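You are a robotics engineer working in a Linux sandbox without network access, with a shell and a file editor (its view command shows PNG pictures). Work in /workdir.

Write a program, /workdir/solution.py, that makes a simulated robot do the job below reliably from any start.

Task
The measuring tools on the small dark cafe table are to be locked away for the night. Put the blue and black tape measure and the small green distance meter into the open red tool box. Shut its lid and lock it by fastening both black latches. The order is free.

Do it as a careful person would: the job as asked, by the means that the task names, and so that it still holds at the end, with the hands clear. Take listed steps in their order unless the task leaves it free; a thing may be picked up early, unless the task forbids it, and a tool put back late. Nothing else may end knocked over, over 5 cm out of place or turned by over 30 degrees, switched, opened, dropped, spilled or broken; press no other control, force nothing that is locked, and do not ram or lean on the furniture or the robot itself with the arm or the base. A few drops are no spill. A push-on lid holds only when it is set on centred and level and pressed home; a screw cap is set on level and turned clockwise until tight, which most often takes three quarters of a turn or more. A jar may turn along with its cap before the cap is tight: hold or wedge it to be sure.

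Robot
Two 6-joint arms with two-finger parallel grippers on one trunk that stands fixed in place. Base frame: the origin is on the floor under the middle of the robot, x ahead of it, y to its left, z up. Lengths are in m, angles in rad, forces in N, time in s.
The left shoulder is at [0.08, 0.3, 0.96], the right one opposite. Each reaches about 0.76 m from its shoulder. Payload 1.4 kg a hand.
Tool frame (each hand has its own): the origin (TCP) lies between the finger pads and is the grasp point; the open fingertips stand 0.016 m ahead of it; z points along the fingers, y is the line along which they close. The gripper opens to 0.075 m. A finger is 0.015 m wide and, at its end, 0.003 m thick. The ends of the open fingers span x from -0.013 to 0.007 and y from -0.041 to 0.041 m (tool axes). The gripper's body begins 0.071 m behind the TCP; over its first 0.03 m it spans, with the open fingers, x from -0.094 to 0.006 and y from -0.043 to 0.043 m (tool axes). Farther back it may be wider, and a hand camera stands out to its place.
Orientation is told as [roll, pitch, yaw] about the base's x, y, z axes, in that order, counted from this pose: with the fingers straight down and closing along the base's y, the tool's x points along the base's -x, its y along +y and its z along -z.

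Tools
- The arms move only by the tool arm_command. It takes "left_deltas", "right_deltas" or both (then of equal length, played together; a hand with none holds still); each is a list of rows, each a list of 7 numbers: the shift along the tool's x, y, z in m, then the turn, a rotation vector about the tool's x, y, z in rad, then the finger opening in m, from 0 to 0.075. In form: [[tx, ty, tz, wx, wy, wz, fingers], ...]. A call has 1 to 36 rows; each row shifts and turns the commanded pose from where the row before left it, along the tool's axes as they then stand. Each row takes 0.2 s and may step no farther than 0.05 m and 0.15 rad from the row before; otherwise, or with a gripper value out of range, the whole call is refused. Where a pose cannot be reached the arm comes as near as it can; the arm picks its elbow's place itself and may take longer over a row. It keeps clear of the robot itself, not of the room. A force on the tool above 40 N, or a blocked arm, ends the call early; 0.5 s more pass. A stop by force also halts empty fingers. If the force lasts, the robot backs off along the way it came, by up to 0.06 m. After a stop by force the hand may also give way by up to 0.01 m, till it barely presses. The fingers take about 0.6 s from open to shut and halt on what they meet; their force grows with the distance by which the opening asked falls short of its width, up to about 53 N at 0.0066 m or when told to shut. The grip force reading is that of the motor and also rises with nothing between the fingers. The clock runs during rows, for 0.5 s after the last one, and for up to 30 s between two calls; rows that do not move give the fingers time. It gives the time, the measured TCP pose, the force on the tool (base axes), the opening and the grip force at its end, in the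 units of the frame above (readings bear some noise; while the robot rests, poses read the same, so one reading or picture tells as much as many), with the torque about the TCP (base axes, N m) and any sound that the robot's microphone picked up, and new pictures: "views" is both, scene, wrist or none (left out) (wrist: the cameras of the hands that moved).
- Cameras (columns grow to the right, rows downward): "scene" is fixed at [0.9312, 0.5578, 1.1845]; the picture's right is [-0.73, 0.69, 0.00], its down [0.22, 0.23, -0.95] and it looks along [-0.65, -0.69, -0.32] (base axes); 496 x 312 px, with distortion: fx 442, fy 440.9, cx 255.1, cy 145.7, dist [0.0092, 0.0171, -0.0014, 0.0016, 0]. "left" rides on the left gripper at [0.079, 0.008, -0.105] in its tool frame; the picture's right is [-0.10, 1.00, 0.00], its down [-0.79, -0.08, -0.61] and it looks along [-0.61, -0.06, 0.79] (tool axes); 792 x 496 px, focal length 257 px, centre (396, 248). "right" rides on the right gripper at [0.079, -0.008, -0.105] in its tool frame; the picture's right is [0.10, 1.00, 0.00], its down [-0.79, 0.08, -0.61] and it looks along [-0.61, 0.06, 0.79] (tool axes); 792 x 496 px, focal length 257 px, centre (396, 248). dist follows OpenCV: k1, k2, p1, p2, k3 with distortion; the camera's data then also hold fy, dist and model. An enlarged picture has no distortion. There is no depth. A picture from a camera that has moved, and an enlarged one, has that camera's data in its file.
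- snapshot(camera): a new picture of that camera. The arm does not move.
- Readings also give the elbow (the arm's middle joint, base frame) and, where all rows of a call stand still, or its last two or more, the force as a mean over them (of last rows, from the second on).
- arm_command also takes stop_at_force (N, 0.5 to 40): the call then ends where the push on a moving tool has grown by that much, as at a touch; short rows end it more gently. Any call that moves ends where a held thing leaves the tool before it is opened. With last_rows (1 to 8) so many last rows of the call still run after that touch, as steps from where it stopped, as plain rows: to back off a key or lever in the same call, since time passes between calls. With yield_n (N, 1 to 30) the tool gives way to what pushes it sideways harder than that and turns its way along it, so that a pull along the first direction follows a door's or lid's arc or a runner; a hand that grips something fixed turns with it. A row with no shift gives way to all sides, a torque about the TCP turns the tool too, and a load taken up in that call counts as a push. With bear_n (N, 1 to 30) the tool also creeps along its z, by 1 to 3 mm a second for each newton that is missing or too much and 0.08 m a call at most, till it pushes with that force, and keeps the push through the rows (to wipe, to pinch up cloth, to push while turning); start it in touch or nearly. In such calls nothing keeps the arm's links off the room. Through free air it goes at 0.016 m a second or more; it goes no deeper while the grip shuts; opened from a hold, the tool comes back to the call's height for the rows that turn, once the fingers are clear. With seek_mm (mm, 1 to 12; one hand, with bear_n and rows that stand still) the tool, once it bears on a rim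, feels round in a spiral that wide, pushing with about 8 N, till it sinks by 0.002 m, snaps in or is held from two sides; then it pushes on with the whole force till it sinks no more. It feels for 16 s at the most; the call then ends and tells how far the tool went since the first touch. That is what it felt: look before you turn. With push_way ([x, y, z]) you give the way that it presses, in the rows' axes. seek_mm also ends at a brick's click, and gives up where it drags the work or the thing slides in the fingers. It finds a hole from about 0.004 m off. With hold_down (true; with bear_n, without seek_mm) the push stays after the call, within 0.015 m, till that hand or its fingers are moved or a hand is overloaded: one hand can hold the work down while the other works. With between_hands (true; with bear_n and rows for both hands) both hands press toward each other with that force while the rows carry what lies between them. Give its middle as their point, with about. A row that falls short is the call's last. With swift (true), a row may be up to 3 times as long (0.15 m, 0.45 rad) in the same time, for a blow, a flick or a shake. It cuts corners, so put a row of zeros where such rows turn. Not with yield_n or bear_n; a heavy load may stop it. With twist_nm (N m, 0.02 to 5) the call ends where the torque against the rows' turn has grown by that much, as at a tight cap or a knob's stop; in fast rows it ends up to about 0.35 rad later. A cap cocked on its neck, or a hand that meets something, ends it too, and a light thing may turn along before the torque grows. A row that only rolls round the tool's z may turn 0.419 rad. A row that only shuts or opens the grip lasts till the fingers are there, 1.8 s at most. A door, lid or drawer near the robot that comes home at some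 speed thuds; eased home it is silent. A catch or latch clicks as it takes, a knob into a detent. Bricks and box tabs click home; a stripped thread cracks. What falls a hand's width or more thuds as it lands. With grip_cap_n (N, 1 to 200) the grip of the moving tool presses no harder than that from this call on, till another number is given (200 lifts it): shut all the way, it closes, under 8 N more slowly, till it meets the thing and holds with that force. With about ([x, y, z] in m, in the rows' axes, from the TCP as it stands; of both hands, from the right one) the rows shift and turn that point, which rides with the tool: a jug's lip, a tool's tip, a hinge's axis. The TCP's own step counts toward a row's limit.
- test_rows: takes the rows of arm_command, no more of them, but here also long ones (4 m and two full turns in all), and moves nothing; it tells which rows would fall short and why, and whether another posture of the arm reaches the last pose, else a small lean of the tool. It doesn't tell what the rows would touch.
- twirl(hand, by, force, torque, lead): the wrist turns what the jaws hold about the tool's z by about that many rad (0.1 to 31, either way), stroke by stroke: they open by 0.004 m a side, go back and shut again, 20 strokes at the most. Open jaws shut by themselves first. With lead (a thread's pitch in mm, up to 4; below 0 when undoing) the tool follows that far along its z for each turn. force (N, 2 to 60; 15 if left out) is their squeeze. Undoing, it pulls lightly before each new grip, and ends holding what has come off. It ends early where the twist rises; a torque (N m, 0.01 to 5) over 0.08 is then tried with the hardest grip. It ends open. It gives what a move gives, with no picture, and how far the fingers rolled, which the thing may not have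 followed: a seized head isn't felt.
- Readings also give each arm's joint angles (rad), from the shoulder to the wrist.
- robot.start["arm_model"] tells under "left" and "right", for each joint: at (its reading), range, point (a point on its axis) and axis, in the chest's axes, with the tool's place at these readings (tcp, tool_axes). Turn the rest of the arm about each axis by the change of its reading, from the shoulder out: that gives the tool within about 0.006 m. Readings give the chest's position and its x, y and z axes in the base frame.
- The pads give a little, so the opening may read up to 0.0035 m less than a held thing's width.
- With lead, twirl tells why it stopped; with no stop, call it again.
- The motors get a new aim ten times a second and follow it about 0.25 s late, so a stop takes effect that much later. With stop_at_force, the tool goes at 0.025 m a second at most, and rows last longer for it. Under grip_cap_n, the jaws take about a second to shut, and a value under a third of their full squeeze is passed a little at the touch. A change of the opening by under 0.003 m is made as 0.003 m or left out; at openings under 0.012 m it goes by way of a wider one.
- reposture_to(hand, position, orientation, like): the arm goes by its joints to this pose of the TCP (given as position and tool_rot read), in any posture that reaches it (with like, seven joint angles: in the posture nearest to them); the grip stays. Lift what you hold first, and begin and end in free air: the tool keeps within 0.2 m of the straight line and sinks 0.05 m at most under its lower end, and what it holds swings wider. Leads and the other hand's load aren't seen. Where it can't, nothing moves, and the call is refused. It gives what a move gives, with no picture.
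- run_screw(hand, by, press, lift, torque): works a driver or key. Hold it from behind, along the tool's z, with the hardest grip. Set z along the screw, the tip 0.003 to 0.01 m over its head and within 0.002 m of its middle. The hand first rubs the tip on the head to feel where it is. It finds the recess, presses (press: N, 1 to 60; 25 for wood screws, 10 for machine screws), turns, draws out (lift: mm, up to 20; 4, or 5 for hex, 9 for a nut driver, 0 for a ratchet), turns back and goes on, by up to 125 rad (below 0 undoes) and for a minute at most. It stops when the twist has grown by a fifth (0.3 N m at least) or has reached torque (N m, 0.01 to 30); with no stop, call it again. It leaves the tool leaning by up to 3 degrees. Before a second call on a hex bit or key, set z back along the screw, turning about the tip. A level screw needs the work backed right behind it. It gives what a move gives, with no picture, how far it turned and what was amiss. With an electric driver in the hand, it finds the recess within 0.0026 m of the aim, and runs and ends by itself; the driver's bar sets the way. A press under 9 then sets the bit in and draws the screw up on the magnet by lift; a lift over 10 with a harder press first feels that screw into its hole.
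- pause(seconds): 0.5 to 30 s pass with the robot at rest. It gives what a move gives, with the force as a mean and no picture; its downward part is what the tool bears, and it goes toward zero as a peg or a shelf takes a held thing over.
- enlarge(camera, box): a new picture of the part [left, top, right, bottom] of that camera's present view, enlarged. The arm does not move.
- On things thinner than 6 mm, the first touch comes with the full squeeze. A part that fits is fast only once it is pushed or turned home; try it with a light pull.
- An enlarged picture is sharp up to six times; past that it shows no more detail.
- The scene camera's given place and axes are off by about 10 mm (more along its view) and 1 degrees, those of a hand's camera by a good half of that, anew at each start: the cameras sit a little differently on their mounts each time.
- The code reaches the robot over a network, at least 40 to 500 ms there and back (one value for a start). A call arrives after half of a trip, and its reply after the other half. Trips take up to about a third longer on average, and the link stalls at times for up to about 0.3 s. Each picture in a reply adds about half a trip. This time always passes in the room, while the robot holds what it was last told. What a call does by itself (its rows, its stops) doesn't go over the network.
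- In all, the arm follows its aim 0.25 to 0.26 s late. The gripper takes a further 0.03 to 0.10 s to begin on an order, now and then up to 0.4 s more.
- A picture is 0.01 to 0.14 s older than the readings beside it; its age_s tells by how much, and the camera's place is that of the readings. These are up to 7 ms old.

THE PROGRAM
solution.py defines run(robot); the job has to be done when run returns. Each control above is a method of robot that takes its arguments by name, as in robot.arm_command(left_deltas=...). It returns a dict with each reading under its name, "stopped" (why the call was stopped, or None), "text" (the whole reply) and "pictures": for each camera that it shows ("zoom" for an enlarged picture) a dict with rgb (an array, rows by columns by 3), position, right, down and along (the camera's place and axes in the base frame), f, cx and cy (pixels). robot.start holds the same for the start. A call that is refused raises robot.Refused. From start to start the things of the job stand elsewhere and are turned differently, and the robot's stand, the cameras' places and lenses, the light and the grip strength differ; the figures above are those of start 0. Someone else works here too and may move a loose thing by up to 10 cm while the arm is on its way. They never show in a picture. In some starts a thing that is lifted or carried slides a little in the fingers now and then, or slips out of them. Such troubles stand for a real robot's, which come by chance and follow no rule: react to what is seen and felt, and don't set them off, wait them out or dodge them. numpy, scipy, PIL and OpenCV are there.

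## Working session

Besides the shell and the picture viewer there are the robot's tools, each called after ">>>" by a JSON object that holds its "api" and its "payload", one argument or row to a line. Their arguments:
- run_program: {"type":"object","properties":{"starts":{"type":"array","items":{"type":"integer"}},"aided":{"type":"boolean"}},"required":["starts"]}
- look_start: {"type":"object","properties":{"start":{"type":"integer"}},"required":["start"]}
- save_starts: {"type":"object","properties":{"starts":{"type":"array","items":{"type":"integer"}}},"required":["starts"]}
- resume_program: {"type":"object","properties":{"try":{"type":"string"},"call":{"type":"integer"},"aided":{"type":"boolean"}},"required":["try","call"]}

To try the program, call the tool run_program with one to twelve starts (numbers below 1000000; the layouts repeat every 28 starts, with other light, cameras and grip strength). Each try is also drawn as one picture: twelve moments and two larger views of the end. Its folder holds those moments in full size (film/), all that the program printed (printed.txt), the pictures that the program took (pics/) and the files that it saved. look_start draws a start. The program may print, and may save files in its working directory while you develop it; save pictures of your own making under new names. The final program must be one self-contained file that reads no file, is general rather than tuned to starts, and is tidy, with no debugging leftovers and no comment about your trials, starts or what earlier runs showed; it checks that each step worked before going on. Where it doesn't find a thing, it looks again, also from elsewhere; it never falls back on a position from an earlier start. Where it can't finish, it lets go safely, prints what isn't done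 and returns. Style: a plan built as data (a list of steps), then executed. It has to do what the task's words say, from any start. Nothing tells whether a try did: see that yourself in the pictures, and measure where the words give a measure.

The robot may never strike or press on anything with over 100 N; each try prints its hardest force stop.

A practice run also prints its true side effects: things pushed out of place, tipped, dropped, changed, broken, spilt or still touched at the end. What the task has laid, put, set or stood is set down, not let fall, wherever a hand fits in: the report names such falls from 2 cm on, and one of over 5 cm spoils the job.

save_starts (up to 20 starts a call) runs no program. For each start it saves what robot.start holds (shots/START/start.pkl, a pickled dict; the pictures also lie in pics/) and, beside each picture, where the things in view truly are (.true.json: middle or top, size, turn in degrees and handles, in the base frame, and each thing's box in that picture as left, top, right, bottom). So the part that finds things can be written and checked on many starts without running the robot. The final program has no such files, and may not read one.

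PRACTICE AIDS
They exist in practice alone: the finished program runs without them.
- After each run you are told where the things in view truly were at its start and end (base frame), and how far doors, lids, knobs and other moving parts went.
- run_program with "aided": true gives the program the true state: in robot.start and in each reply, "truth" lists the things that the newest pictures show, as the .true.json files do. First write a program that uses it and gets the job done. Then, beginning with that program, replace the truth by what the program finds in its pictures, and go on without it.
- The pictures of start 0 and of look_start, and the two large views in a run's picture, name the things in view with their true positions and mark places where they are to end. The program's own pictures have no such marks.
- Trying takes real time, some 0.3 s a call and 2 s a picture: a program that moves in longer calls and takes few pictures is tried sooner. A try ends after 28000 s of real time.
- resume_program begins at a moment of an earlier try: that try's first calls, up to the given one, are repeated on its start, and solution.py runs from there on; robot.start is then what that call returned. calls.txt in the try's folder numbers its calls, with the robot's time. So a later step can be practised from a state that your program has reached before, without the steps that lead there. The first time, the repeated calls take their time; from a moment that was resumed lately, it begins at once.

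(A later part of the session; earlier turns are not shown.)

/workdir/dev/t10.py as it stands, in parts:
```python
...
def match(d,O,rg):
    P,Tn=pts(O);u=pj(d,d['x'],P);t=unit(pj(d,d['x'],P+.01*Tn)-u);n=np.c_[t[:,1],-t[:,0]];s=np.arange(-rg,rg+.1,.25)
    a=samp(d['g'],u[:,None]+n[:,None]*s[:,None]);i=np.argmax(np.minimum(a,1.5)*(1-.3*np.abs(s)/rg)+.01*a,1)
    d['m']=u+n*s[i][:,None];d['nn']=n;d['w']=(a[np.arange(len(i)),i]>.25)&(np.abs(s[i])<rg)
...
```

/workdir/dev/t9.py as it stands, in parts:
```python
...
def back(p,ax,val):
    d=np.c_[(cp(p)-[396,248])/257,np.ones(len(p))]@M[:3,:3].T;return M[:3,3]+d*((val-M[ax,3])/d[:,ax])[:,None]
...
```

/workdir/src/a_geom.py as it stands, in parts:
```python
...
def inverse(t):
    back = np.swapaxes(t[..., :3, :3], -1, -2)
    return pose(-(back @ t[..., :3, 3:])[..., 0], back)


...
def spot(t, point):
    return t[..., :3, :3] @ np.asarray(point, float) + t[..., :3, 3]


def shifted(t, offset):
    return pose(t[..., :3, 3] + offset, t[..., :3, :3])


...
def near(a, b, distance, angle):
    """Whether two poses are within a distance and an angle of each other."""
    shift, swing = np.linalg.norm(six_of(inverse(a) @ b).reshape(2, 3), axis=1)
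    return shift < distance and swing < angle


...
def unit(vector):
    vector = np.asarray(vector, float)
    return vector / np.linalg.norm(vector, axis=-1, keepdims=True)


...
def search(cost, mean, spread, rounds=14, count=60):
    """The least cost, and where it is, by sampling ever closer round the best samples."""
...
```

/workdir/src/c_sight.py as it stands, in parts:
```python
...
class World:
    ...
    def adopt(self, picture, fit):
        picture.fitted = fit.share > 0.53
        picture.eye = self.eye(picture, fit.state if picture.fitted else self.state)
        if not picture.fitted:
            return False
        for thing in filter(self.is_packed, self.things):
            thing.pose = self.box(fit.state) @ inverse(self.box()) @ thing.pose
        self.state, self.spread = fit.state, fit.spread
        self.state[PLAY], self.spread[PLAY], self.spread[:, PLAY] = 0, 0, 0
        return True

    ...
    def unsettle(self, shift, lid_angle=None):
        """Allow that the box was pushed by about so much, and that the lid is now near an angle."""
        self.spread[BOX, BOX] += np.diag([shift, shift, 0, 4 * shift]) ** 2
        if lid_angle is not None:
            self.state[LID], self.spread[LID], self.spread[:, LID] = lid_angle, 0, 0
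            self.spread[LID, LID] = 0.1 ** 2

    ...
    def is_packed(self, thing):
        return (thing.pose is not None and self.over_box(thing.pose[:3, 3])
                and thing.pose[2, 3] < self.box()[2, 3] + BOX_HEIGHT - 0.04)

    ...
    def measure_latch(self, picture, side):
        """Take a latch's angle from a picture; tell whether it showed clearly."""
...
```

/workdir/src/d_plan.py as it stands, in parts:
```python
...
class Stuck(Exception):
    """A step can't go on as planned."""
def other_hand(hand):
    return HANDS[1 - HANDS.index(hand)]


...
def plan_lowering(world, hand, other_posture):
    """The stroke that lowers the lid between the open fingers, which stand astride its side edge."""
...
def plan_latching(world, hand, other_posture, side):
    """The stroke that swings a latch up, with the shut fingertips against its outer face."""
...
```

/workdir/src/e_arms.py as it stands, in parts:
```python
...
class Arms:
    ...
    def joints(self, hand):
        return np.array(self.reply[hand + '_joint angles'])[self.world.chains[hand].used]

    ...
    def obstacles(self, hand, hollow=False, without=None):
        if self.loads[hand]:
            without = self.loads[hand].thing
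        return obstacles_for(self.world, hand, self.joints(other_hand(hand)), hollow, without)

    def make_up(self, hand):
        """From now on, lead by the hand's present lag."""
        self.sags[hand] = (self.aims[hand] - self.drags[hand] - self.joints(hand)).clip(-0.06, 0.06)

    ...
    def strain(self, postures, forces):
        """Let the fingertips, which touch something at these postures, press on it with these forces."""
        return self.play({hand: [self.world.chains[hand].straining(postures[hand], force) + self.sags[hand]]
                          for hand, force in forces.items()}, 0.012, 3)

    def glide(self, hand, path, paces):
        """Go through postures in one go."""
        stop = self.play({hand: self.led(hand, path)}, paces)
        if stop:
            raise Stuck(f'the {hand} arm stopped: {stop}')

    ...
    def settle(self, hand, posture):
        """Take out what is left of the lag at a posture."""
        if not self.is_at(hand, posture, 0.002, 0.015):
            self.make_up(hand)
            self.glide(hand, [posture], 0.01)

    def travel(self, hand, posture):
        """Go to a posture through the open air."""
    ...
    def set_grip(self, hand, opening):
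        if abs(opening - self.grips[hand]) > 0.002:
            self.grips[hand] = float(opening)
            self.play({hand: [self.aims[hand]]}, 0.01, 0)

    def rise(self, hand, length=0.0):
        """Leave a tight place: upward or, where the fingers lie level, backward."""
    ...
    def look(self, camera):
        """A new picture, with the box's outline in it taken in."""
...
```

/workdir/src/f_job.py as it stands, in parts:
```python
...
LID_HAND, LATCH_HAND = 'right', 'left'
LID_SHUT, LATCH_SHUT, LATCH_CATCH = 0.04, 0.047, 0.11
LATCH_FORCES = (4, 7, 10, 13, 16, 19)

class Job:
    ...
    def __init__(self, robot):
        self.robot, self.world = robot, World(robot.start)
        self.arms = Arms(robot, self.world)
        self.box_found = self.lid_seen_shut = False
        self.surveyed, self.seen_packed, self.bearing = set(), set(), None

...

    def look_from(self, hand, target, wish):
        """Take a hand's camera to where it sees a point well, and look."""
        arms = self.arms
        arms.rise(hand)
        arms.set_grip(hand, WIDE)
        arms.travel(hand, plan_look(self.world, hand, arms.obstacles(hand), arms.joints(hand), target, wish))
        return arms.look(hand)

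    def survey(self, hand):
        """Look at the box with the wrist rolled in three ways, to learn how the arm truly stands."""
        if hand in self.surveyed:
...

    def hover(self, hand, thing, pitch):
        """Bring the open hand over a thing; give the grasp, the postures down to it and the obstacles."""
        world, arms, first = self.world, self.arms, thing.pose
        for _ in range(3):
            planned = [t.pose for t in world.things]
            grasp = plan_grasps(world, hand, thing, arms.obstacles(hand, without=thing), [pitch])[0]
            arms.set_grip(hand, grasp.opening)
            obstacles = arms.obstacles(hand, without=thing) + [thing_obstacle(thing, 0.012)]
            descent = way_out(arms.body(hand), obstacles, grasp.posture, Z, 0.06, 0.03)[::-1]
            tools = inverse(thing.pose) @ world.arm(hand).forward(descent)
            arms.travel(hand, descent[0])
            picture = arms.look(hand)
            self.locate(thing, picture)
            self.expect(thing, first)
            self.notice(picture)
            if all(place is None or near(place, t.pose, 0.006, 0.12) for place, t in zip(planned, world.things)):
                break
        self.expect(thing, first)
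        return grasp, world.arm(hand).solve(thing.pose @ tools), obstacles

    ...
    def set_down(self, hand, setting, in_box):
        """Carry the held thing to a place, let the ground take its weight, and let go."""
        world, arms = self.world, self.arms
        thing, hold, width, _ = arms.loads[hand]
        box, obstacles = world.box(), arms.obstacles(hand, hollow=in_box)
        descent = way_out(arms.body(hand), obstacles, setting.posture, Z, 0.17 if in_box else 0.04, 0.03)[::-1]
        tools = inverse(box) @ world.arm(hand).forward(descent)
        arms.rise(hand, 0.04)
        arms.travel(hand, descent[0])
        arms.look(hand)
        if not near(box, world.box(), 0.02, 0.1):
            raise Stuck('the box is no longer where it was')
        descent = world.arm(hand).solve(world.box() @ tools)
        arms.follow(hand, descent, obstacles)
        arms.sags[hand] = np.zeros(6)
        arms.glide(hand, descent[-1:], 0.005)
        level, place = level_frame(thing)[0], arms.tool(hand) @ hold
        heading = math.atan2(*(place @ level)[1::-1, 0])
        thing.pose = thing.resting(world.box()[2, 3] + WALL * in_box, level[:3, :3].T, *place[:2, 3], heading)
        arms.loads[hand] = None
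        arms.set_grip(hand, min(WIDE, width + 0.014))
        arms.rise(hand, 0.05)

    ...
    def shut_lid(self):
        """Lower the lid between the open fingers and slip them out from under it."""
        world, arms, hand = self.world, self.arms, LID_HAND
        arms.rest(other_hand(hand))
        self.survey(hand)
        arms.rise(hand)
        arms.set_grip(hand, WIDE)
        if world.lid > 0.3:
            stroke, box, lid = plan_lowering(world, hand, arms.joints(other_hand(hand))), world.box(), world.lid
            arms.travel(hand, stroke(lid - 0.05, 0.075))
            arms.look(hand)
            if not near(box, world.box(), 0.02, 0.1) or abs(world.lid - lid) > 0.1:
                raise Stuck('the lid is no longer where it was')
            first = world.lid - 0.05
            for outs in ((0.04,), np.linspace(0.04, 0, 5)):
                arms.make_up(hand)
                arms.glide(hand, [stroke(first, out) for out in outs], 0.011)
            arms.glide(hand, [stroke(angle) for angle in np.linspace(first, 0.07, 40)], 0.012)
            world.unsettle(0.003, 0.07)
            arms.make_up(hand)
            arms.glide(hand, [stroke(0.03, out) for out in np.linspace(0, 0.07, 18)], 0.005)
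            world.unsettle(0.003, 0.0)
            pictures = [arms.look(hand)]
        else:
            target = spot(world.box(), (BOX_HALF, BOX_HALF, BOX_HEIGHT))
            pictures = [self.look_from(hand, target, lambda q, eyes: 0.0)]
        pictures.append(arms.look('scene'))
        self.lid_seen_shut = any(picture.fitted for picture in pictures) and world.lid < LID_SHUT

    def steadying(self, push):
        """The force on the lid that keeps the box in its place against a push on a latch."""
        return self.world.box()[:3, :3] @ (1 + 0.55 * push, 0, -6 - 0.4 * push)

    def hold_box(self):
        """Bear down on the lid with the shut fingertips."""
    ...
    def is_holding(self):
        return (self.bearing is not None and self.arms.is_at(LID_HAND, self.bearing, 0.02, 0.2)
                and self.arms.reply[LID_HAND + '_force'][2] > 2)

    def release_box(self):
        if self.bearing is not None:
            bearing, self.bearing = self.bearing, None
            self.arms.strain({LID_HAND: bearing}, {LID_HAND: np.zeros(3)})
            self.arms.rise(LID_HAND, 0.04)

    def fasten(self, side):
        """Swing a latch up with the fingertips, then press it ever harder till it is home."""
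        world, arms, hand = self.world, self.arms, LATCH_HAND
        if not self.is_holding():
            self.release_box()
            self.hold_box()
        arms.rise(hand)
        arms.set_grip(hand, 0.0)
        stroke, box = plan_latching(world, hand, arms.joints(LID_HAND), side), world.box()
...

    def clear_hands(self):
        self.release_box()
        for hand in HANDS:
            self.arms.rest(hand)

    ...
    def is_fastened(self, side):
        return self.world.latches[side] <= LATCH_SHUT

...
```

```bash
cd /workdir; python3 - <<'E'
s=open('src/c_sight.py').read()
s=s.replace('''        for thing in filter(self.is_packed, self.things):
            thing.pose = self.box(fit.state) @ inverse(self.box()) @ thing.pose
''','''        for thing in self.things:
            if self.is_packed(thing):
                thing.pose = self.box(fit.state) @ inverse(self.box()) @ thing.pose
            elif thing.pose is not None:
                thing.pose = shifted(thing.pose, (fit.state - self.state)[2] * Z)
''')
open('src/c_sight.py','w').write(s)
s=open('src/f_job.py').read()
s=s.replace('''    def look_from(self, hand, target, wish):''','''    def look_from(self, hand, target, wish, opening=WIDE):''').replace('''        arms.set_grip(hand, WIDE)
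        arms.travel(hand, plan_look''','''        arms.set_grip(hand, opening)
        arms.travel(hand, plan_look''')
s=s.replace('''    def hover(self''','''    def expect_box(self, hand):
        """Look whether the box and its lid are still as they were."""
        box, lid = self.world.box(), self.world.lid
        if not self.arms.look(hand).fitted:
            self.arms.look('scene')
        if not near(box, self.world.box(), 0.02, 0.1) or abs(self.world.lid - lid) > 0.1:
            raise Stuck('the box is no longer as it was')

    def hover(self''')
s=s.replace('''        arms.look(hand)
        if not near(box, world.box(), 0.02, 0.1):
            raise Stuck('the box is no longer where it was')
''','''        self.expect_box(hand)
''')
s=s.replace('''        box, obstacles = world.box(), arms.obstacles(hand, hollow=in_box)''','''        obstacles = arms.obstacles(hand, hollow=in_box)''').replace("tools = inverse(box) @ world.arm","tools = inverse(world.box()) @ world.arm")
s=s.replace('''            stroke, box, lid = plan_lowering(world, hand, arms.joints(other_hand(hand))), world.box(), world.lid
            arms.travel(hand, stroke(lid - 0.05, 0.075))
            arms.look(hand)
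            if not near(box, world.box(), 0.02, 0.1) or abs(world.lid - lid) > 0.1:
                raise Stuck('the lid is no longer where it was')
''','''            stroke = plan_lowering(world, hand, arms.joints(other_hand(hand)))
            arms.travel(hand, stroke(world.lid - 0.05, 0.075))
            self.expect_box(hand)
''')
a=s.index('    def fasten(self');b=s.index('    def clear_hands')
s=s[:a]+'''    def press_latch(self, stroke, push):
        """Set the fingertips on an upright latch, press it against the other hand, and draw back."""
        world, arms, hand = self.world, self.arms, LATCH_HAND
        arms.settle(hand, stroke(LATCH_CATCH, 0.03))
        arms.make_up(hand)
        arms.glide(hand, [stroke(LATCH_CATCH, out) for out in (0.02, 0.01, 0)], 0.005)
        touching = {hand: arms.joints(hand), LID_HAND: self.bearing}
        for force in (push, 0):
            arms.strain(touching, {hand: -force * world.box()[:3, 0], LID_HAND: self.steadying(force)})
        arms.glide(hand, [stroke(LATCH_CATCH, 0.03)], 0.006)
        world.unsettle(0.002)

    def inspect_latch(self, side):
        """Look at a latch from the side, where a small lean shows; tell whether it showed."""
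        target, (outward, across) = spot(self.world.box(), (0.13, side * 0.072, 0.15)), self.world.box()[:3, :2].T

        def wish(q, eyes):
            sight = unit(eyes - target)
            return (60 * (np.linalg.norm(eyes - target, axis=1) - 0.17) ** 2
                    + 20 * (sight @ outward - 0.58) ** 2 + 20 * (np.abs(sight @ across) - 0.8) ** 2)

        return self.world.measure_latch(self.look_from(LATCH_HAND, target, wish, 0.0), side)

    def fasten(self, side):
        """Swing a latch up with the fingertips, then press it ever harder till it is home."""
        world, arms, hand = self.world, self.arms, LATCH_HAND
        if not self.is_holding():
            self.release_box()
            self.hold_box()
        arms.rise(hand)
        arms.set_grip(hand, 0.0)
        stroke, clicks = plan_latching(world, hand, arms.joints(LID_HAND), side), arms.clicks
        arms.travel(hand, stroke(1.8, 0.06))
        self.expect_box(hand)
        arms.make_up(hand)
        arms.glide(hand, [stroke(1.8, out) for out in (0.04, 0.02, 0)]
                   + [stroke(angle) for angle in np.linspace(1.8, LATCH_CATCH, 14)]
                   + [stroke(LATCH_CATCH, 0.03)], 0.008)
        world.latches[side] = LATCH_CATCH
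        if world.measure_latch(arms.look(hand), side) and world.latches[side] > 0.55:
            raise Stuck('the latch did not swing up')
        for push in LATCH_FORCES:
            self.press_latch(stroke, push)
            seen = world.measure_latch(arms.look(hand), side)
            if arms.clicks > clicks or (seen and not LATCH_SHUT / 2 < world.latches[side] < 0.55):
                break
        arms.glide(hand, [stroke(LATCH_CATCH, 0.06)], 0.012)
        seen = self.inspect_latch(side)
        if world.latches[side] < LATCH_SHUT if seen else arms.clicks > clicks:
            self.fastened.add(side)

'''+s[b:]
s=s.replace("        return self.world.latches[side] <= LATCH_SHUT","        return side in self.fastened")
s=s.replace("self.surveyed, self.seen_packed, self.bearing = set(), set(), None","self.surveyed, self.seen_packed, self.fastened, self.bearing = set(), set(), set(), None")
s=s.replace("LATCH_FORCES = (4, 7, 10, 13, 16, 19)","LATCH_FORCES = (6, 10, 14, 18)").replace("0.04, 0.047, 0.11","0.04, 0.055, 0.11")
open('src/f_job.py','w').write(s)
E
cat > dev/sm.py <<'E'
import sys,re,glob
import numpy as np
for d in sorted(glob.glob(f'/workdir/runs/{sys.argv[1]}*'),key=lambda d:int(d.split('start')[1])):
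    try: L=open(d+'/trace.txt').read().split('\n')
    except FileNotFoundError: continue
    out=[];k='';lat=[];ge=[];plans=[]
    for l in L:
        m=re.match(r'#(\d+)',l);k=m.group(1) if m else k;l=re.sub(' +',' ',l).strip()
        if l.startswith('latch'):
            n=re.findall(r'-?[\d.]+',l.split('[')[1]);lat.append(f"{'' if 'True' in l else '?'}{float(n[2]):.1f}/{l.split()[-1]}")
        elif l.startswith('plan_'): plans.append(l[5]+l[6]+l.split()[1]+(l.split()[4][0]+('>' if 'None' not in l else '') if 'transfer' in l else ''))
        elif l.startswith(('PRINT','Trace','File')) and 'Both tools' not in l or 'Error' in l: out.append(f'#{k} {l[:110]}')
        elif l.startswith('#') and re.search('stopped|reach|heard: (?!click|thud <shut_lid)',l): out.append(re.sub(r' p\[.*?\]','',l)[:170])
        elif l.startswith(('confirm','discover')):
            e=re.search(r'err \[(.*?)\] (-?\d+)',l);big=e and (np.abs(np.array(e.group(1).split(),float)).max()>6 or abs(int(e.group(2)))>6)
            if int(k or 0)>10 and(' False' in l or big or l.startswith('discover')): out.append(f'#{k} {l[:100]}')
        e=re.search(r' e\[(.*?)\]',l)
        if e: ge.append(np.abs(np.array(e.group(1).split(),float)).max())
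    print(d.split('/')[-1],'calls',k,L[-2],' '.join(plans),'| latch',' '.join(lat),'| maxe',max(ge,default=0))
    for o in out[:int(sys.argv[2]) if len(sys.argv)>2 else 10]: print('    ',o)
E
python3 dev/sm.py 013
```

```text
013_start4 calls 101 cpu 29 tr0.23l sh0.87 tr0.62l pa0.60 | latch 16.9/14.7 -2.2/0.1 2.6/0.1 | maxe 10.0
013_start9 calls 92 cpu 29 tr0.35r sh1.21 tr0.82l pa0.68 | latch -1.5/0.1 0.3/0.1 | maxe 10.0
     #13 confirm d right True [ 0.86 3943.31] at [310. -53. 10.] up2 err [ 3. 8. -4.] 2
```

>>> {"api": "run_program", "payload": {
  "starts": [0,1,2,3,5,6,7,8],
  "aided": true
}}

```text
start 0: the program ran to its end; ended at 270 s after 109 calls; force stops 0; side effects: none; picture: runs/014_start0/film.png
truly, at the start (base frame, m): tape measure middle [0.264, 0.06, 0.768], turned 178.0 degrees; laser distance meter middle [0.328, 0.107, 0.749], turned -135.0 degrees; red tool box lid middle [0.615, -0.162, 1.009], turned to 78.0 degrees (shut 0.0, open 100.0); red tool box first latch middle [0.477, 0.077, 0.863], turned to 80.0 degrees (shut 0.0, open 80.0); red tool box second latch middle [0.375, -0.024, 0.863], turned to 80.0 degrees (shut 0.0, open 80.0); measure key middle [0.317, 0.118, 0.768], slid to -0.0 (shut 0.0, open 0.004); work glove middle [0.614, 0.3, 0.764]; red tool box middle [0.53, -0.078, 0.81], turned -135.0 degrees; work glove middle [0.692, 0.379, 0.764]; open screw box middle [0.715, 0.164, 0.809], turned 135.0 degrees; chipboard offcut middle [0.732, 0.279, 0.743], turned 137.0 degrees; masking tape roll middle [0.806, -0.396, 0.888], turned 135.0 degrees; masking tape roll middle [0.806, -0.396, 0.924], turned 135.0 degrees; open screw box middle [0.82, 0.242, 0.804], turned -130.0 degrees; black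 flask middle [0.507, -0.709, 1.015], turned 135.0 degrees; crumpled cloth middle [0.723, -0.595, 0.902], turned 165.0 degrees
truly, at the end (base frame, m): tape measure middle [0.519, -0.157, 0.774], turned -110.0 degrees; red tool box lid middle [0.53, -0.077, 0.911], turned to -0.0 degrees (shut 0.0, open 100.0); red tool box first latch middle [0.49, 0.064, 0.885], turned to 0.0 degrees (shut 0.0, open 80.0); red tool box second latch middle [0.389, -0.038, 0.885], turned to 0.0 degrees (shut 0.0, open 80.0); black flask middle [0.507, -0.709, 1.015], turned 135.0 degrees
truly, parts that move: red tool box lid turns from 0 (shut) to 100 (open) degrees: 78 at the start, -0 to 78 on the way, -0 at the end; red tool box first latch turns from 0 (shut) to 80 (open) degrees: 80 at the start, -0 to 80 on the way, 0 at the end; red tool box second latch turns from 0 (shut) to 80 (open) degrees: 80 at the start, -0 to 80 on the way, 0 at the end; measure key slides from 0 (shut) to 4 (open) mm: -0 at the start, -0 to -0 on the way, -0 at the end
Both tools are in the box, its lid is shut and both latches are fastened.

start 1: the program ran to its end; ended at 266 s after 111 calls; force stops 0; side effects: none; picture: runs/014_start1/film.png
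truly, at the start (base frame, m): tape measure middle [0.317, 0.025, 0.768], turned -19.0 degrees; laser distance meter middle [0.398, 0.165, 0.749], turned -3.0 degrees; red tool box lid middle [0.615, -0.162, 1.009], turned to 78.0 degrees (shut 0.0, open 100.0); red tool box first latch middle [0.477, 0.077, 0.863], turned to 80.0 degrees (shut 0.0, open 80.0); red tool box second latch middle [0.375, -0.024, 0.863], turned to 80.0 degrees (shut 0.0, open 80.0); measure key middle [0.397, 0.15, 0.768], slid to -0.0 (shut 0.0, open 0.004); work glove middle [0.614, 0.3, 0.764]; red tool box middle [0.53, -0.078, 0.81], turned -135.0 degrees; work glove middle [0.692, 0.379, 0.764]; board screw middle [0.69, 0.181, 0.759], turned 41.0 degrees; open screw box middle [0.715, 0.164, 0.809], turned 135.0 degrees; board screw middle [0.712, 0.16, 0.759], turned -6.0 degrees; chipboard offcut middle [0.732, 0.279, 0.743], turned 137.0 degrees; masking tape roll middle [0.806, -0.396, 0.924], turned 135.0 degrees; open screw box middle [0.82, 0.242, 0.804], turned -130.0 degrees; crumpled cloth middle [0.723, -0.595, 0.902], turned 165.0 degrees
truly, at the end (base frame, m): tape measure middle [0.526, 0.003, 0.774], turned 92.0 degrees; laser distance meter middle [0.548, -0.089, 0.755], turned 135.0 degrees; red tool box lid middle [0.53, -0.077, 0.911], turned to -0.0 degrees (shut 0.0, open 100.0); red tool box first latch middle [0.49, 0.064, 0.885], turned to 0.0 degrees (shut 0.0, open 80.0); red tool box second latch middle [0.389, -0.038, 0.885], turned to 0.0 degrees (shut 0.0, open 80.0); black flask middle [0.507, -0.709, 1.015], turned 135.0 degrees
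truly, parts that move: red tool box lid turns from 0 (shut) to 100 (open) degrees: 78 at the start, -0 to 78 on the way, -0 at the end; red tool box first latch turns from 0 (shut) to 80 (open) degrees: 80 at the start, 0 to 80 on the way, 0 at the end; red tool box second latch turns from 0 (shut) to 80 (open) degrees: 80 at the start, 0 to 80 on the way, 0 at the end; measure key slides from 0 (shut) to 4 (open) mm: -0 at the start, -0 to -0 on the way, -0 at the end
Both tools are in the box, its lid is shut and both latches are fastened.

start 2: the program ran to its end; ended at 345 s after 159 calls; force stops 0; side effects: none; picture: runs/014_start2/film.png
truly, at the start (base frame, m): tape measure middle [0.497, 0.069, 0.768], turned -116.0 degrees; laser distance meter middle [0.438, 0.132, 0.749], turned -55.0 degrees; red tool box lid middle [0.686, -0.162, 1.009], turned to 78.0 degrees (shut 0.0, open 100.0); red tool box first latch middle [0.548, 0.077, 0.863], turned to 80.0 degrees (shut 0.0, open 80.0); red tool box second latch middle [0.446, -0.024, 0.863], turned to 80.0 degrees (shut 0.0, open 80.0); measure key middle [0.426, 0.123, 0.768], slid to -0.0 (shut 0.0, open 0.004); work glove middle [0.685, 0.3, 0.764]; red tool box middle [0.601, -0.078, 0.81], turned -135.0 degrees; work glove middle [0.763, 0.379, 0.764]; open screw box middle [0.786, 0.164, 0.809], turned 135.0 degrees; chipboard offcut middle [0.803, 0.279, 0.743], turned 137.0 degrees
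truly, at the end (base frame, m): tape measure middle [0.581, -0.132, 0.774], turned 134.0 degrees; laser distance meter middle [0.649, -0.067, 0.755], turned -132.0 degrees; red tool box lid middle [0.601, -0.077, 0.911], turned to -0.0 degrees (shut 0.0, open 100.0); red tool box first latch middle [0.561, 0.064, 0.885], turned to 0.0 degrees (shut 0.0, open 80.0); red tool box second latch middle [0.459, -0.038, 0.885], turned to 0.1 degrees (shut 0.0, open 80.0)
truly, parts that move: red tool box lid turns from 0 (shut) to 100 (open) degrees: 78 at the start, -0 to 78 on the way, -0 at the end; red tool box first latch turns from 0 (shut) to 80 (open) degrees: 80 at the start, -0 to 80 on the way, 0 at the end; red tool box second latch turns from 0 (shut) to 80 (open) degrees: 80 at the start, 0.1 to 80 on the way, 0.1 at the end; measure key slides from 0 (shut) to 4 (open) mm: -0 at the start, -0 to -0 on the way, -0 at the end
Both tools are in the box, its lid is shut and both latches are fastened.

start 3: the program ran to its end; ended at 257 s after 117 calls; force stops 0; side effects: none; picture: runs/014_start3/film.png
truly, at the start (base frame, m): tape measure middle [0.343, 0.064, 0.768], turned 92.0 degrees; laser distance meter middle [0.26, 0.006, 0.749], turned 61.0 degrees; red tool box lid middle [0.58, -0.198, 1.009], turned to 78.0 degrees (shut 0.0, open 100.0); red tool box first latch middle [0.442, 0.042, 0.863], turned to 80.0 degrees (shut 0.0, open 80.0); red tool box second latch middle [0.34, -0.06, 0.863], turned to 80.0 degrees (shut 0.0, open 80.0); work glove middle [0.579, 0.265, 0.764]; red tool box middle [0.495, -0.113, 0.81], turned -135.0 degrees; work glove middle [0.657, 0.344, 0.764]; measure key middle [0.273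, -0.002, 0.768], slid to -0.0 (shut 0.0, open 0.004); chipboard offcut middle [0.697, 0.244, 0.743], turned 137.0 degrees; open screw box middle [0.68, 0.128, 0.809], turned 135.0 degrees; open screw box middle [0.784, 0.207, 0.804], turned -130.0 degrees
truly, at the end (base frame, m): tape measure middle [0.555, -0.1, 0.774], turned 138.0 degrees; red tool box lid middle [0.495, -0.113, 0.911], turned to -0.0 degrees (shut 0.0, open 100.0); red tool box first latch middle [0.455, 0.029, 0.885], turned to 0.0 degrees (shut 0.0, open 80.0); red tool box second latch middle [0.353, -0.073, 0.885], turned to 0.0 degrees (shut 0.0, open 80.0); black flask middle [0.472, -0.745, 1.015], turned 135.0 degrees; work glove middle [0.579, 0.265, 0.764]; red tool box middle [0.495, -0.113, 0.81], turned -135.0 degrees
truly, parts that move: red tool box lid turns from 0 (shut) to 100 (open) degrees: 78 at the start, -0 to 78 on the way, -0 at the end; red tool box first latch turns from 0 (shut) to 80 (open) degrees: 80 at the start, -0 to 80 on the way, 0 at the end; red tool box second latch turns from 0 (shut) to 80 (open) degrees: 80 at the start, -0 to 80 on the way, 0 at the end; measure key slides from 0 (shut) to 4 (open) mm: -0 at the start, -0 to -0 on the way, -0 at the end
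put the tape measure into the box: the left arm stopped: out of reach
Both tools are in the box, its lid is shut and both latches are fastened.

start 5: the program ran to its end; ended at 223 s after 107 calls; force stops 0; side effects: none; picture: runs/014_start5/film.png
truly, at the start (base frame, m): tape measure middle [0.455, 0.045, 0.768], turned 155.0 degrees; laser distance meter middle [0.299, 0.001, 0.749], turned -135.0 degrees; red tool box lid middle [0.65, -0.198, 1.009], turned to 78.0 degrees (shut 0.0, open 100.0); red tool box first latch middle [0.512, 0.042, 0.863], turned to 80.0 degrees (shut 0.0, open 80.0); red tool box second latch middle [0.411, -0.06, 0.863], turned to 80.0 degrees (shut 0.0, open 80.0); red tool box middle [0.566, -0.113, 0.81], turned -135.0 degrees; work glove middle [0.65, 0.265, 0.764]; measure key middle [0.289, 0.011, 0.768], slid to -0.0 (shut 0.0, open 0.004); work glove middle [0.728, 0.344, 0.764]; chipboard offcut middle [0.767, 0.244, 0.743], turned 137.0 degrees; open screw box middle [0.751, 0.128, 0.809], turned 135.0 degrees
truly, at the end (base frame, m): tape measure middle [0.632, -0.095, 0.774], turned 140.0 degrees; laser distance meter middle [0.552, -0.15, 0.755], turned -134.0 degrees; red tool box lid middle [0.565, -0.113, 0.911], turned to -0.0 degrees (shut 0.0, open 100.0); red tool box first latch middle [0.526, 0.029, 0.885], turned to 0.0 degrees (shut 0.0, open 80.0); red tool box second latch middle [0.424, -0.073, 0.885], turned to 0.0 degrees (shut 0.0, open 80.0)
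truly, parts that move: red tool box lid turns from 0 (shut) to 100 (open) degrees: 78 at the start, -0 to 78 on the way, -0 at the end; red tool box first latch turns from 0 (shut) to 80 (open) degrees: 80 at the start, 0 to 80 on the way, 0 at the end; red tool box second latch turns from 0 (shut) to 80 (open) degrees: 80 at the start, -0 to 80 on the way, 0 at the end; measure key slides from 0 (shut) to 4 (open) mm: -0 at the start, -0 to -0 on the way, -0 at the end
Both tools are in the box, its lid is shut and both latches are fastened.

start 6: the program ran to its end; ended at 296 s after 133 calls; force stops 1, the hardest at 40 N; side effects: none; picture: runs/014_start6/film.png
truly, at the start (base frame, m): tape measure middle [0.345, 0.036, 0.768], turned 120.0 degrees; laser distance meter middle [0.301, 0.152, 0.749], turned -16.0 degrees; red tool box lid middle [0.58, -0.198, 1.009], turned to 78.0 degrees (shut 0.0, open 100.0); red tool box first latch middle [0.442, 0.042, 0.863], turned to 80.0 degrees (shut 0.0, open 80.0); red tool box second latch middle [0.34, -0.06, 0.863], turned to 80.0 degrees (shut 0.0, open 80.0); work glove middle [0.579, 0.265, 0.764]; measure key middle [0.296, 0.138, 0.768], slid to -0.0 (shut 0.0, open 0.004); red tool box middle [0.495, -0.113, 0.81], turned -135.0 degrees; work glove middle [0.657, 0.344, 0.764]; chipboard offcut middle [0.697, 0.244, 0.743], turned 137.0 degrees; open screw box middle [0.68, 0.128, 0.809], turned 135.0 degrees; open screw box middle [0.784, 0.207, 0.804], turned -130.0 degrees
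truly, at the end (base frame, m): tape measure middle [0.496, -0.175, 0.774], turned 119.0 degrees; laser distance meter middle [0.503, -0.08, 0.755], turned 136.0 degrees; red tool box lid middle [0.496, -0.111, 0.911], turned to -0.0 degrees (shut 0.0, open 100.0); red tool box first latch middle [0.457, 0.031, 0.885], turned to 0.0 degrees (shut 0.0, open 80.0); red tool box second latch middle [0.355, -0.07, 0.885], turned to 0.0 degrees (shut 0.0, open 80.0); black flask middle [0.472, -0.745, 1.015], turned 135.0 degrees; red tool box middle [0.496, -0.111, 0.81], turned -135.0 degrees; work glove middle [0.579, 0.265, 0.764]
truly, parts that move: red tool box lid turns from 0 (shut) to 100 (open) degrees: 78 at the start, -0 to 78 on the way, -0 at the end; red tool box first latch turns from 0 (shut) to 80 (open) degrees: 80 at the start, -0 to 80 on the way, 0 at the end; red tool box second latch turns from 0 (shut) to 80 (open) degrees: 80 at the start, -0 to 80 on the way, 0 at the end; measure key slides from 0 (shut) to 4 (open) mm: -0 at the start, -0 to -0 on the way, -0 at the end
shut the lid: the right arm stopped: out of reach
shut the lid: the right arm stopped: out of reach
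shut the lid: the right arm stopped: stopped in row 7 (right hand): the force on the tool passed its limit at 40 N (the readings are from after the stop); the commanded pose is now the measured one
Both tools are in the box, its lid is shut and both latches are fastened.

start 7: the program ran to its end; ended at 234 s after 110 calls; force stops 0; side effects: none; picture: runs/014_start7/film.png
truly, at the start (base frame, m): tape measure middle [0.321, 0.082, 0.768], turned -143.0 degrees; laser distance meter middle [0.348, 0.195, 0.749], turned -47.0 degrees; red tool box lid middle [0.615, -0.092, 1.009], turned to 78.0 degrees (shut 0.0, open 100.0); red tool box first latch middle [0.477, 0.148, 0.863], turned to 80.0 degrees (shut 0.0, open 80.0); red tool box second latch middle [0.375, 0.046, 0.863], turned to 80.0 degrees (shut 0.0, open 80.0); measure key middle [0.337, 0.185, 0.768], slid to -0.0 (shut 0.0, open 0.004); work glove middle [0.614, 0.371, 0.764]; red tool box middle [0.53, -0.007, 0.81], turned -135.0 degrees; open screw box middle [0.715, 0.235, 0.809], turned 135.0 degrees; work glove middle [0.692, 0.45, 0.764]; chipboard offcut middle [0.732, 0.35, 0.743], turned 137.0 degrees; black flask middle [0.507, -0.639, 1.015], turned 135.0 degrees; crumpled cloth middle [0.723, -0.524, 0.902], turned 165.0 degrees; open screw box middle [0.82, 0.313, 0.804], turned -130.0 degrees
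truly, at the end (base frame, m): laser distance meter middle [0.534, -0.056, 0.755], turned -9.0 degrees; red tool box lid middle [0.53, -0.007, 0.911], turned to -0.0 degrees (shut 0.0, open 100.0); red tool box first latch middle [0.49, 0.135, 0.885], turned to 0.0 degrees (shut 0.0, open 80.0); red tool box second latch middle [0.389, 0.033, 0.885], turned to 0.0 degrees (shut 0.0, open 80.0); black flask middle [0.507, -0.639, 1.015], turned 135.0 degrees; work glove middle [0.614, 0.371, 0.764]
truly, parts that move: red tool box lid turns from 0 (shut) to 100 (open) degrees: 78 at the start, -0 to 78 on the way, -0 at the end; red tool box first latch turns from 0 (shut) to 80 (open) degrees: 80 at the start, -0 to 80 on the way, 0 at the end; red tool box second latch turns from 0 (shut) to 80 (open) degrees: 80 at the start, -0 to 80 on the way, 0 at the end; measure key slides from 0 (shut) to 4 (open) mm: -0 at the start, -0 to -0 on the way, -0 at the end
Both tools are in the box, its lid is shut and both latches are fastened.

start 8: the program ran to its end; ended at 183 s after 113 calls; force stops 10, the hardest at 49 N; side effects: none; picture: runs/014_start8/film.png
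truly, at the start (base frame, m): tape measure middle [0.338, 0.038, 0.768], turned -159.0 degrees; laser distance meter middle [0.301, 0.132, 0.749], turned -20.0 degrees; red tool box lid middle [0.58, -0.127, 1.009], turned to 78.0 degrees (shut 0.0, open 100.0); red tool box first latch middle [0.442, 0.113, 0.863], turned to 80.0 degrees (shut 0.0, open 80.0); red tool box second latch middle [0.34, 0.011, 0.863], turned to 80.0 degrees (shut 0.0, open 80.0); work glove middle [0.579, 0.335, 0.764]; measure key middle [0.296, 0.117, 0.768], slid to -0.0 (shut 0.0, open 0.004); red tool box middle [0.495, -0.042, 0.81], turned -135.0 degrees; work glove middle [0.657, 0.415, 0.764]; open screw box middle [0.68, 0.199, 0.809], turned 135.0 degrees; chipboard offcut middle [0.697, 0.315, 0.743], turned 137.0 degrees; masking tape roll middle [0.771, -0.361, 0.924], turned 135.0 degrees; open screw box middle [0.784, 0.277, 0.804], turned -130.0 degrees; crumpled cloth middle [0.688, -0.559, 0.902], turned 165.0 degrees; black flask middle [0.472, -0.674, 1.015], turned 135.0 degrees
truly, at the end (base frame, m): tape measure middle [0.338, 0.038, 0.768], turned -159.0 degrees; laser distance meter middle [0.301, 0.132, 0.749], turned -20.0 degrees; red tool box lid middle [0.58, -0.127, 1.009], turned to 78.0 degrees (shut 0.0, open 100.0); red tool box first latch middle [0.442, 0.113, 0.863], turned to 80.0 degrees (shut 0.0, open 80.0); red tool box second latch middle [0.34, 0.011, 0.863], turned to 80.0 degrees (shut 0.0, open 80.0); measure key middle [0.296, 0.117, 0.768], slid to -0.0 (shut 0.0, open 0.004); black flask middle [0.472, -0.674, 1.015], turned 135.0 degrees; work glove middle [0.579, 0.335, 0.764]
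truly, parts that move: red tool box lid turns from 0 (shut) to 100 (open) degrees: 78 at the start, 78 to 78 on the way, 78 at the end; red tool box first latch turns from 0 (shut) to 80 (open) degrees: 80 at the start, 80 to 80 on the way, 80 at the end; red tool box second latch turns from 0 (shut) to 80 (open) degrees: 80 at the start, 80 to 80 on the way, 80 at the end; measure key slides from 0 (shut) to 4 (open) mm: -0 at the start, -0 to -0 on the way, -0 at the end
put the distance meter into the box: the left arm stopped: stopped in row 2 (left hand): the force on the tool passed its limit at 44 N (the readings are from after the stop); the commanded pose is now the measured one
put the distance meter into the box: the left arm stopped: stopped in row 2 (left hand): the force on the tool passed its limit at 45 N (the readings are from after the stop); the commanded pose is now the measured one
put the distance meter into the box: the left arm stopped: stopped in row 2 (left hand): the force on the tool passed its limit at 45 N (the readings are from after the stop); the commanded pose is now the measured one
put the distance meter into the box: the left arm stopped: stopped in row 4 (left hand): the force on the tool passed its limit at 40 N (the readings are from after the stop); the commanded pose is now the measured one
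put the distance meter into the box: the left arm stopped: stopped in row 2 (left hand): the force on the tool passed its limit at 45 N (the readings are from after the stop); the commanded pose is now the measured one
put the distance meter into the box: the left arm stopped: stopped in row 2 (left hand): the force on the tool passed its limit at 45 N (the readings are from after the stop); the commanded pose is now the measured one
put the distance meter into the box: the left arm stopped: stopped in row 2 (left hand): the force on the tool passed its limit at 44 N (the readings are from after the stop); the commanded pose is now the measured one
put the distance meter into the box: the left arm stopped: stopped in row 2 (left hand): the force on the tool passed its limit at 47 N (the readings are from after the stop); the commanded pose is now the measured one
put the distance meter into the box: the left arm stopped: stopped in row 2 (left hand): the force on the tool passed its limit at 46 N (the readings are from after the stop); the commanded pose is now the measured one
put the distance meter into the box: the left arm stopped: stopped in row 2 (left hand): the force on the tool passed its limit at 49 N (the readings are from after the stop); the commanded pose is now the measured one
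Not done: put the distance meter into the box; put the tape measure into the box; shut the lid; fasten the first latch; fasten the second latch; draw the hands back
```

```bash
cd /workdir && ls runs | tail -20 && python3 dev/sm.py 014 | head -150
```

```text
007_start4
008_start4
009_start3
009_start4
010_start3
010_start4
011_start2
011_start4
012_start4
012_start9
013_start4
013_start9
014_start0
014_start1
014_start2
014_start3
014_start5
014_start6
014_start7
014_start8
014_start0 calls 109 cpu 33 tr0.42r sh0.95 tr0.54r pa0.46 | latch -2.2/0.1 -3.0/0.0 1.5/0.0 1.0/0.1 1.2/0.0 1.5/0.0 | maxe 12.0
     #13 confirm t right False [ 0.68 1584.72] at [286. 90. 34.] up2 err [-0. 0. 1.] -2
     #13 discover t right False [ 0.64 223.06] at [286. 90. 34.] up2 err [-0. 0. 1.] -2
014_start1 calls 111 cpu 34 tr0.33r sh1.00 tr0.62l pa0.55 | latch 11.9/13.2 -2.5/0.1 1.7/0.1 20.9/18.4 2.5/0.1 2.1/0.1 | maxe 19.0
     #13 confirm d right False [ 0.7 3219.71] at [265. -81. 14.] up2 err [2. 2. 0.] -1
     #13 discover d right False [ 0.6 3276.03] at [265. -81. 14.] up2 err [2. 2. 0.] -1
     #22 confirm d right True [ 0.84 3681.73] at [260. -74. 14.] up2 err [ 1. -7. 0.] -0
     #62 confirm d left True [ 0.94 5884.42] at [-26. -8. 20.] up2 err [ 7. -2. 0.] -0
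014_start2 calls 159 cpu 49 tr0.68r> st0.10 tr0.34r sh1.40 tr1.01l> st0.09 tr0.34r pa0.31 | latch 29.9/26.9 -1.4/0.0 1.9/0.0 23.2/19.2 -0.1/0.1 2.5/0.1 | maxe 30.0
     #90 confirm t right True [ 0.92 263.82] at [303. -62. 33.] up2 err [ 7. 9. -2.] 1
     #104 confirm t right True [ 0.88 1431.42] at [-16. 54. 39.] up2 err [-7. 4. 0.] 5
014_start3 calls 117 cpu 37 tr0.20l tr0.35r sh1.44 tr1.02r pa0.43 | latch -3.2/0.1 -3.4/0.0 1.5/0.0 -0.1/0.1 1.2/0.0 1.7/0.0 | maxe 16.0
     #19 t42 l n4 F[-0.1 -0.3 2.7] o0.0611 left hand out of reach, approached as far as the arm can: row 3 (row 3: joint 6 at its end (1 is at the shoulder); short by 0.009 m 
     #19 PRINT put the tape measure into the box: the left arm stopped: out of reach
     #24 confirm t right False [ 0.7 738.14] at [233. -19. 34.] up2 err [0. 1. 1.] 1
     #24 discover t right False [ 0.29 1613.37] at [233. -19. 34.] up2 err [0. 1. 1.] 1
     #28 confirm t right True [ 0.52 380.06] at [234. -20. 34.] up2 err [0. 2. 1.] 8
014_start5 calls 107 cpu 32 tr0.36r sh0.88 tr0.54r pa0.38 | latch 20.0/18.2 -2.4/0.1 1.9/0.1 -0.7/0.1 -0.4/0.0 1.5/0.0 | maxe 11.0
     #13 confirm t right False [ 0.68 1406.8 ] at [191. -34. 34.] up2 err [0. 1. 1.] 1
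     #13 discover t right False [ 0.63 1411.33] at [191. -34. 34.] up2 err [0. 1. 1.] 1
     #15 confirm t right True [ 0.75 738.5 ] at [192. -35. 34.] up2 err [0. 2. 1.] 7
     #19 confirm t right False [ 0.69 1258.13] at [190. -33. 34.] up2 err [ 0. -0. 1.] -2
     #19 discover t right False [ 0.67 199.6 ] at [190. -33. 34.] up2 err [ 0. -0. 1.] -2
014_start6 calls 133 cpu 34 tr0.33l sh1.15 tr0.59r pa0.55 | latch -2.0/0.1 -3.0/0.0 2.3/0.0 -1.3/0.1 -0.2/0.0 1.4/0.0 | maxe 35.0
     #34 confirm t right False [ 0.66 1283.41] at [214. 1. 34.] up2 err [-2. 1. 1.] 1
     #34 discover t right False [ 0.51 1730.08] at [214. 1. 34.] up2 err [-2. 1. 1.] 1
     #72 t154 r n36 F[ 3.1 -0.7 -4.5] o0.0749 right hand out of reach, approached as far as the arm can: row 31 (row 31: joint 4 at its end (1 is at the shoulder); short by 0.
     #72 PRINT shut the lid: the right arm stopped: out of reach
     #73 t156 r n5 F[ 0.4 0.2 -2.5] o0.0749 heard: thud <recover> e[-2 -1 -3] 1
     #80 t172 r n36 F[-0.3 0.1 1.6] o0.0749 right hand out of reach, approached as far as the arm can: row 29 (row 29: joint 4 at its end (1 is at the shoulder); short by 0.00
     #80 PRINT shut the lid: the right arm stopped: out of reach
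     #91 t206 r n24 F[-0.6 -1.2 3.2] o0.0717 stopped in row 7 (right hand): the force on the tool passed its limit at 40 N (the readings are from after the stop); the commande
     #91 PRINT shut the lid: the right arm stopped: stopped in row 7 (right hand): the force on the tool passed its lim
014_start7 calls 110 cpu 29 tr0.31l sh0.79 tr0.46l pa0.38 | latch -3.1/0.1 -3.4/0.0 2.3/0.0 2.8/0.1 1.8/0.0 2.1/0.0 | maxe 9.0
014_start8 calls 113 cpu 36 tr0.29l tr0.29l tr0.29l tr0.30l tr0.29l tr0.29l tr0.30l tr0.29l tr0.29l tr0.30l | latch  | maxe 26.0
     #11 confirm d left True [ 0.82 3748.95] at [277. 29. 14.] up2 err [-23. 1. -0.] 2
     #11 confirm t left True [ 0.78 1745.13] at [173. 77. 33.] up2 err [-20. -12. 0.] -7
     #17 confirm d left True [ 0.72 3980.84] at [288. 49. 14.] up2 err [-44. -5. -0.] 3
     #17 confirm d left True [ 0.73 3991.07] at [288. 50. 14.] up2 err [-45. -6. -0.] 2
     #17 confirm t left True [ 0.71 1224.68] at [182. 90. 33.] up2 err [-35. -15. 0.] 3
     #19 confirm d left True [ 0.72 4011.92] at [288. 51. 14.] up2 err [-46. -7. -0.] 3
     #19 confirm d left True [ 0.72 4008.15] at [288. 51. 14.] up2 err [-46. -6. -0.] 3
     #19 confirm t left False [ 0.69 1310.67] at [182. 93. 33.] up2 err [-37. -17. 0.] 3
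     #19 discover t left True [ 0.84 700.86] at [160. 120. 33.] up2 err [-40. -53. 0.] -81
     #21 confirm d left True [ 0.72 4019.65] at [289. 51. 14.] up2 err [-47. -6. -0.] 3
```

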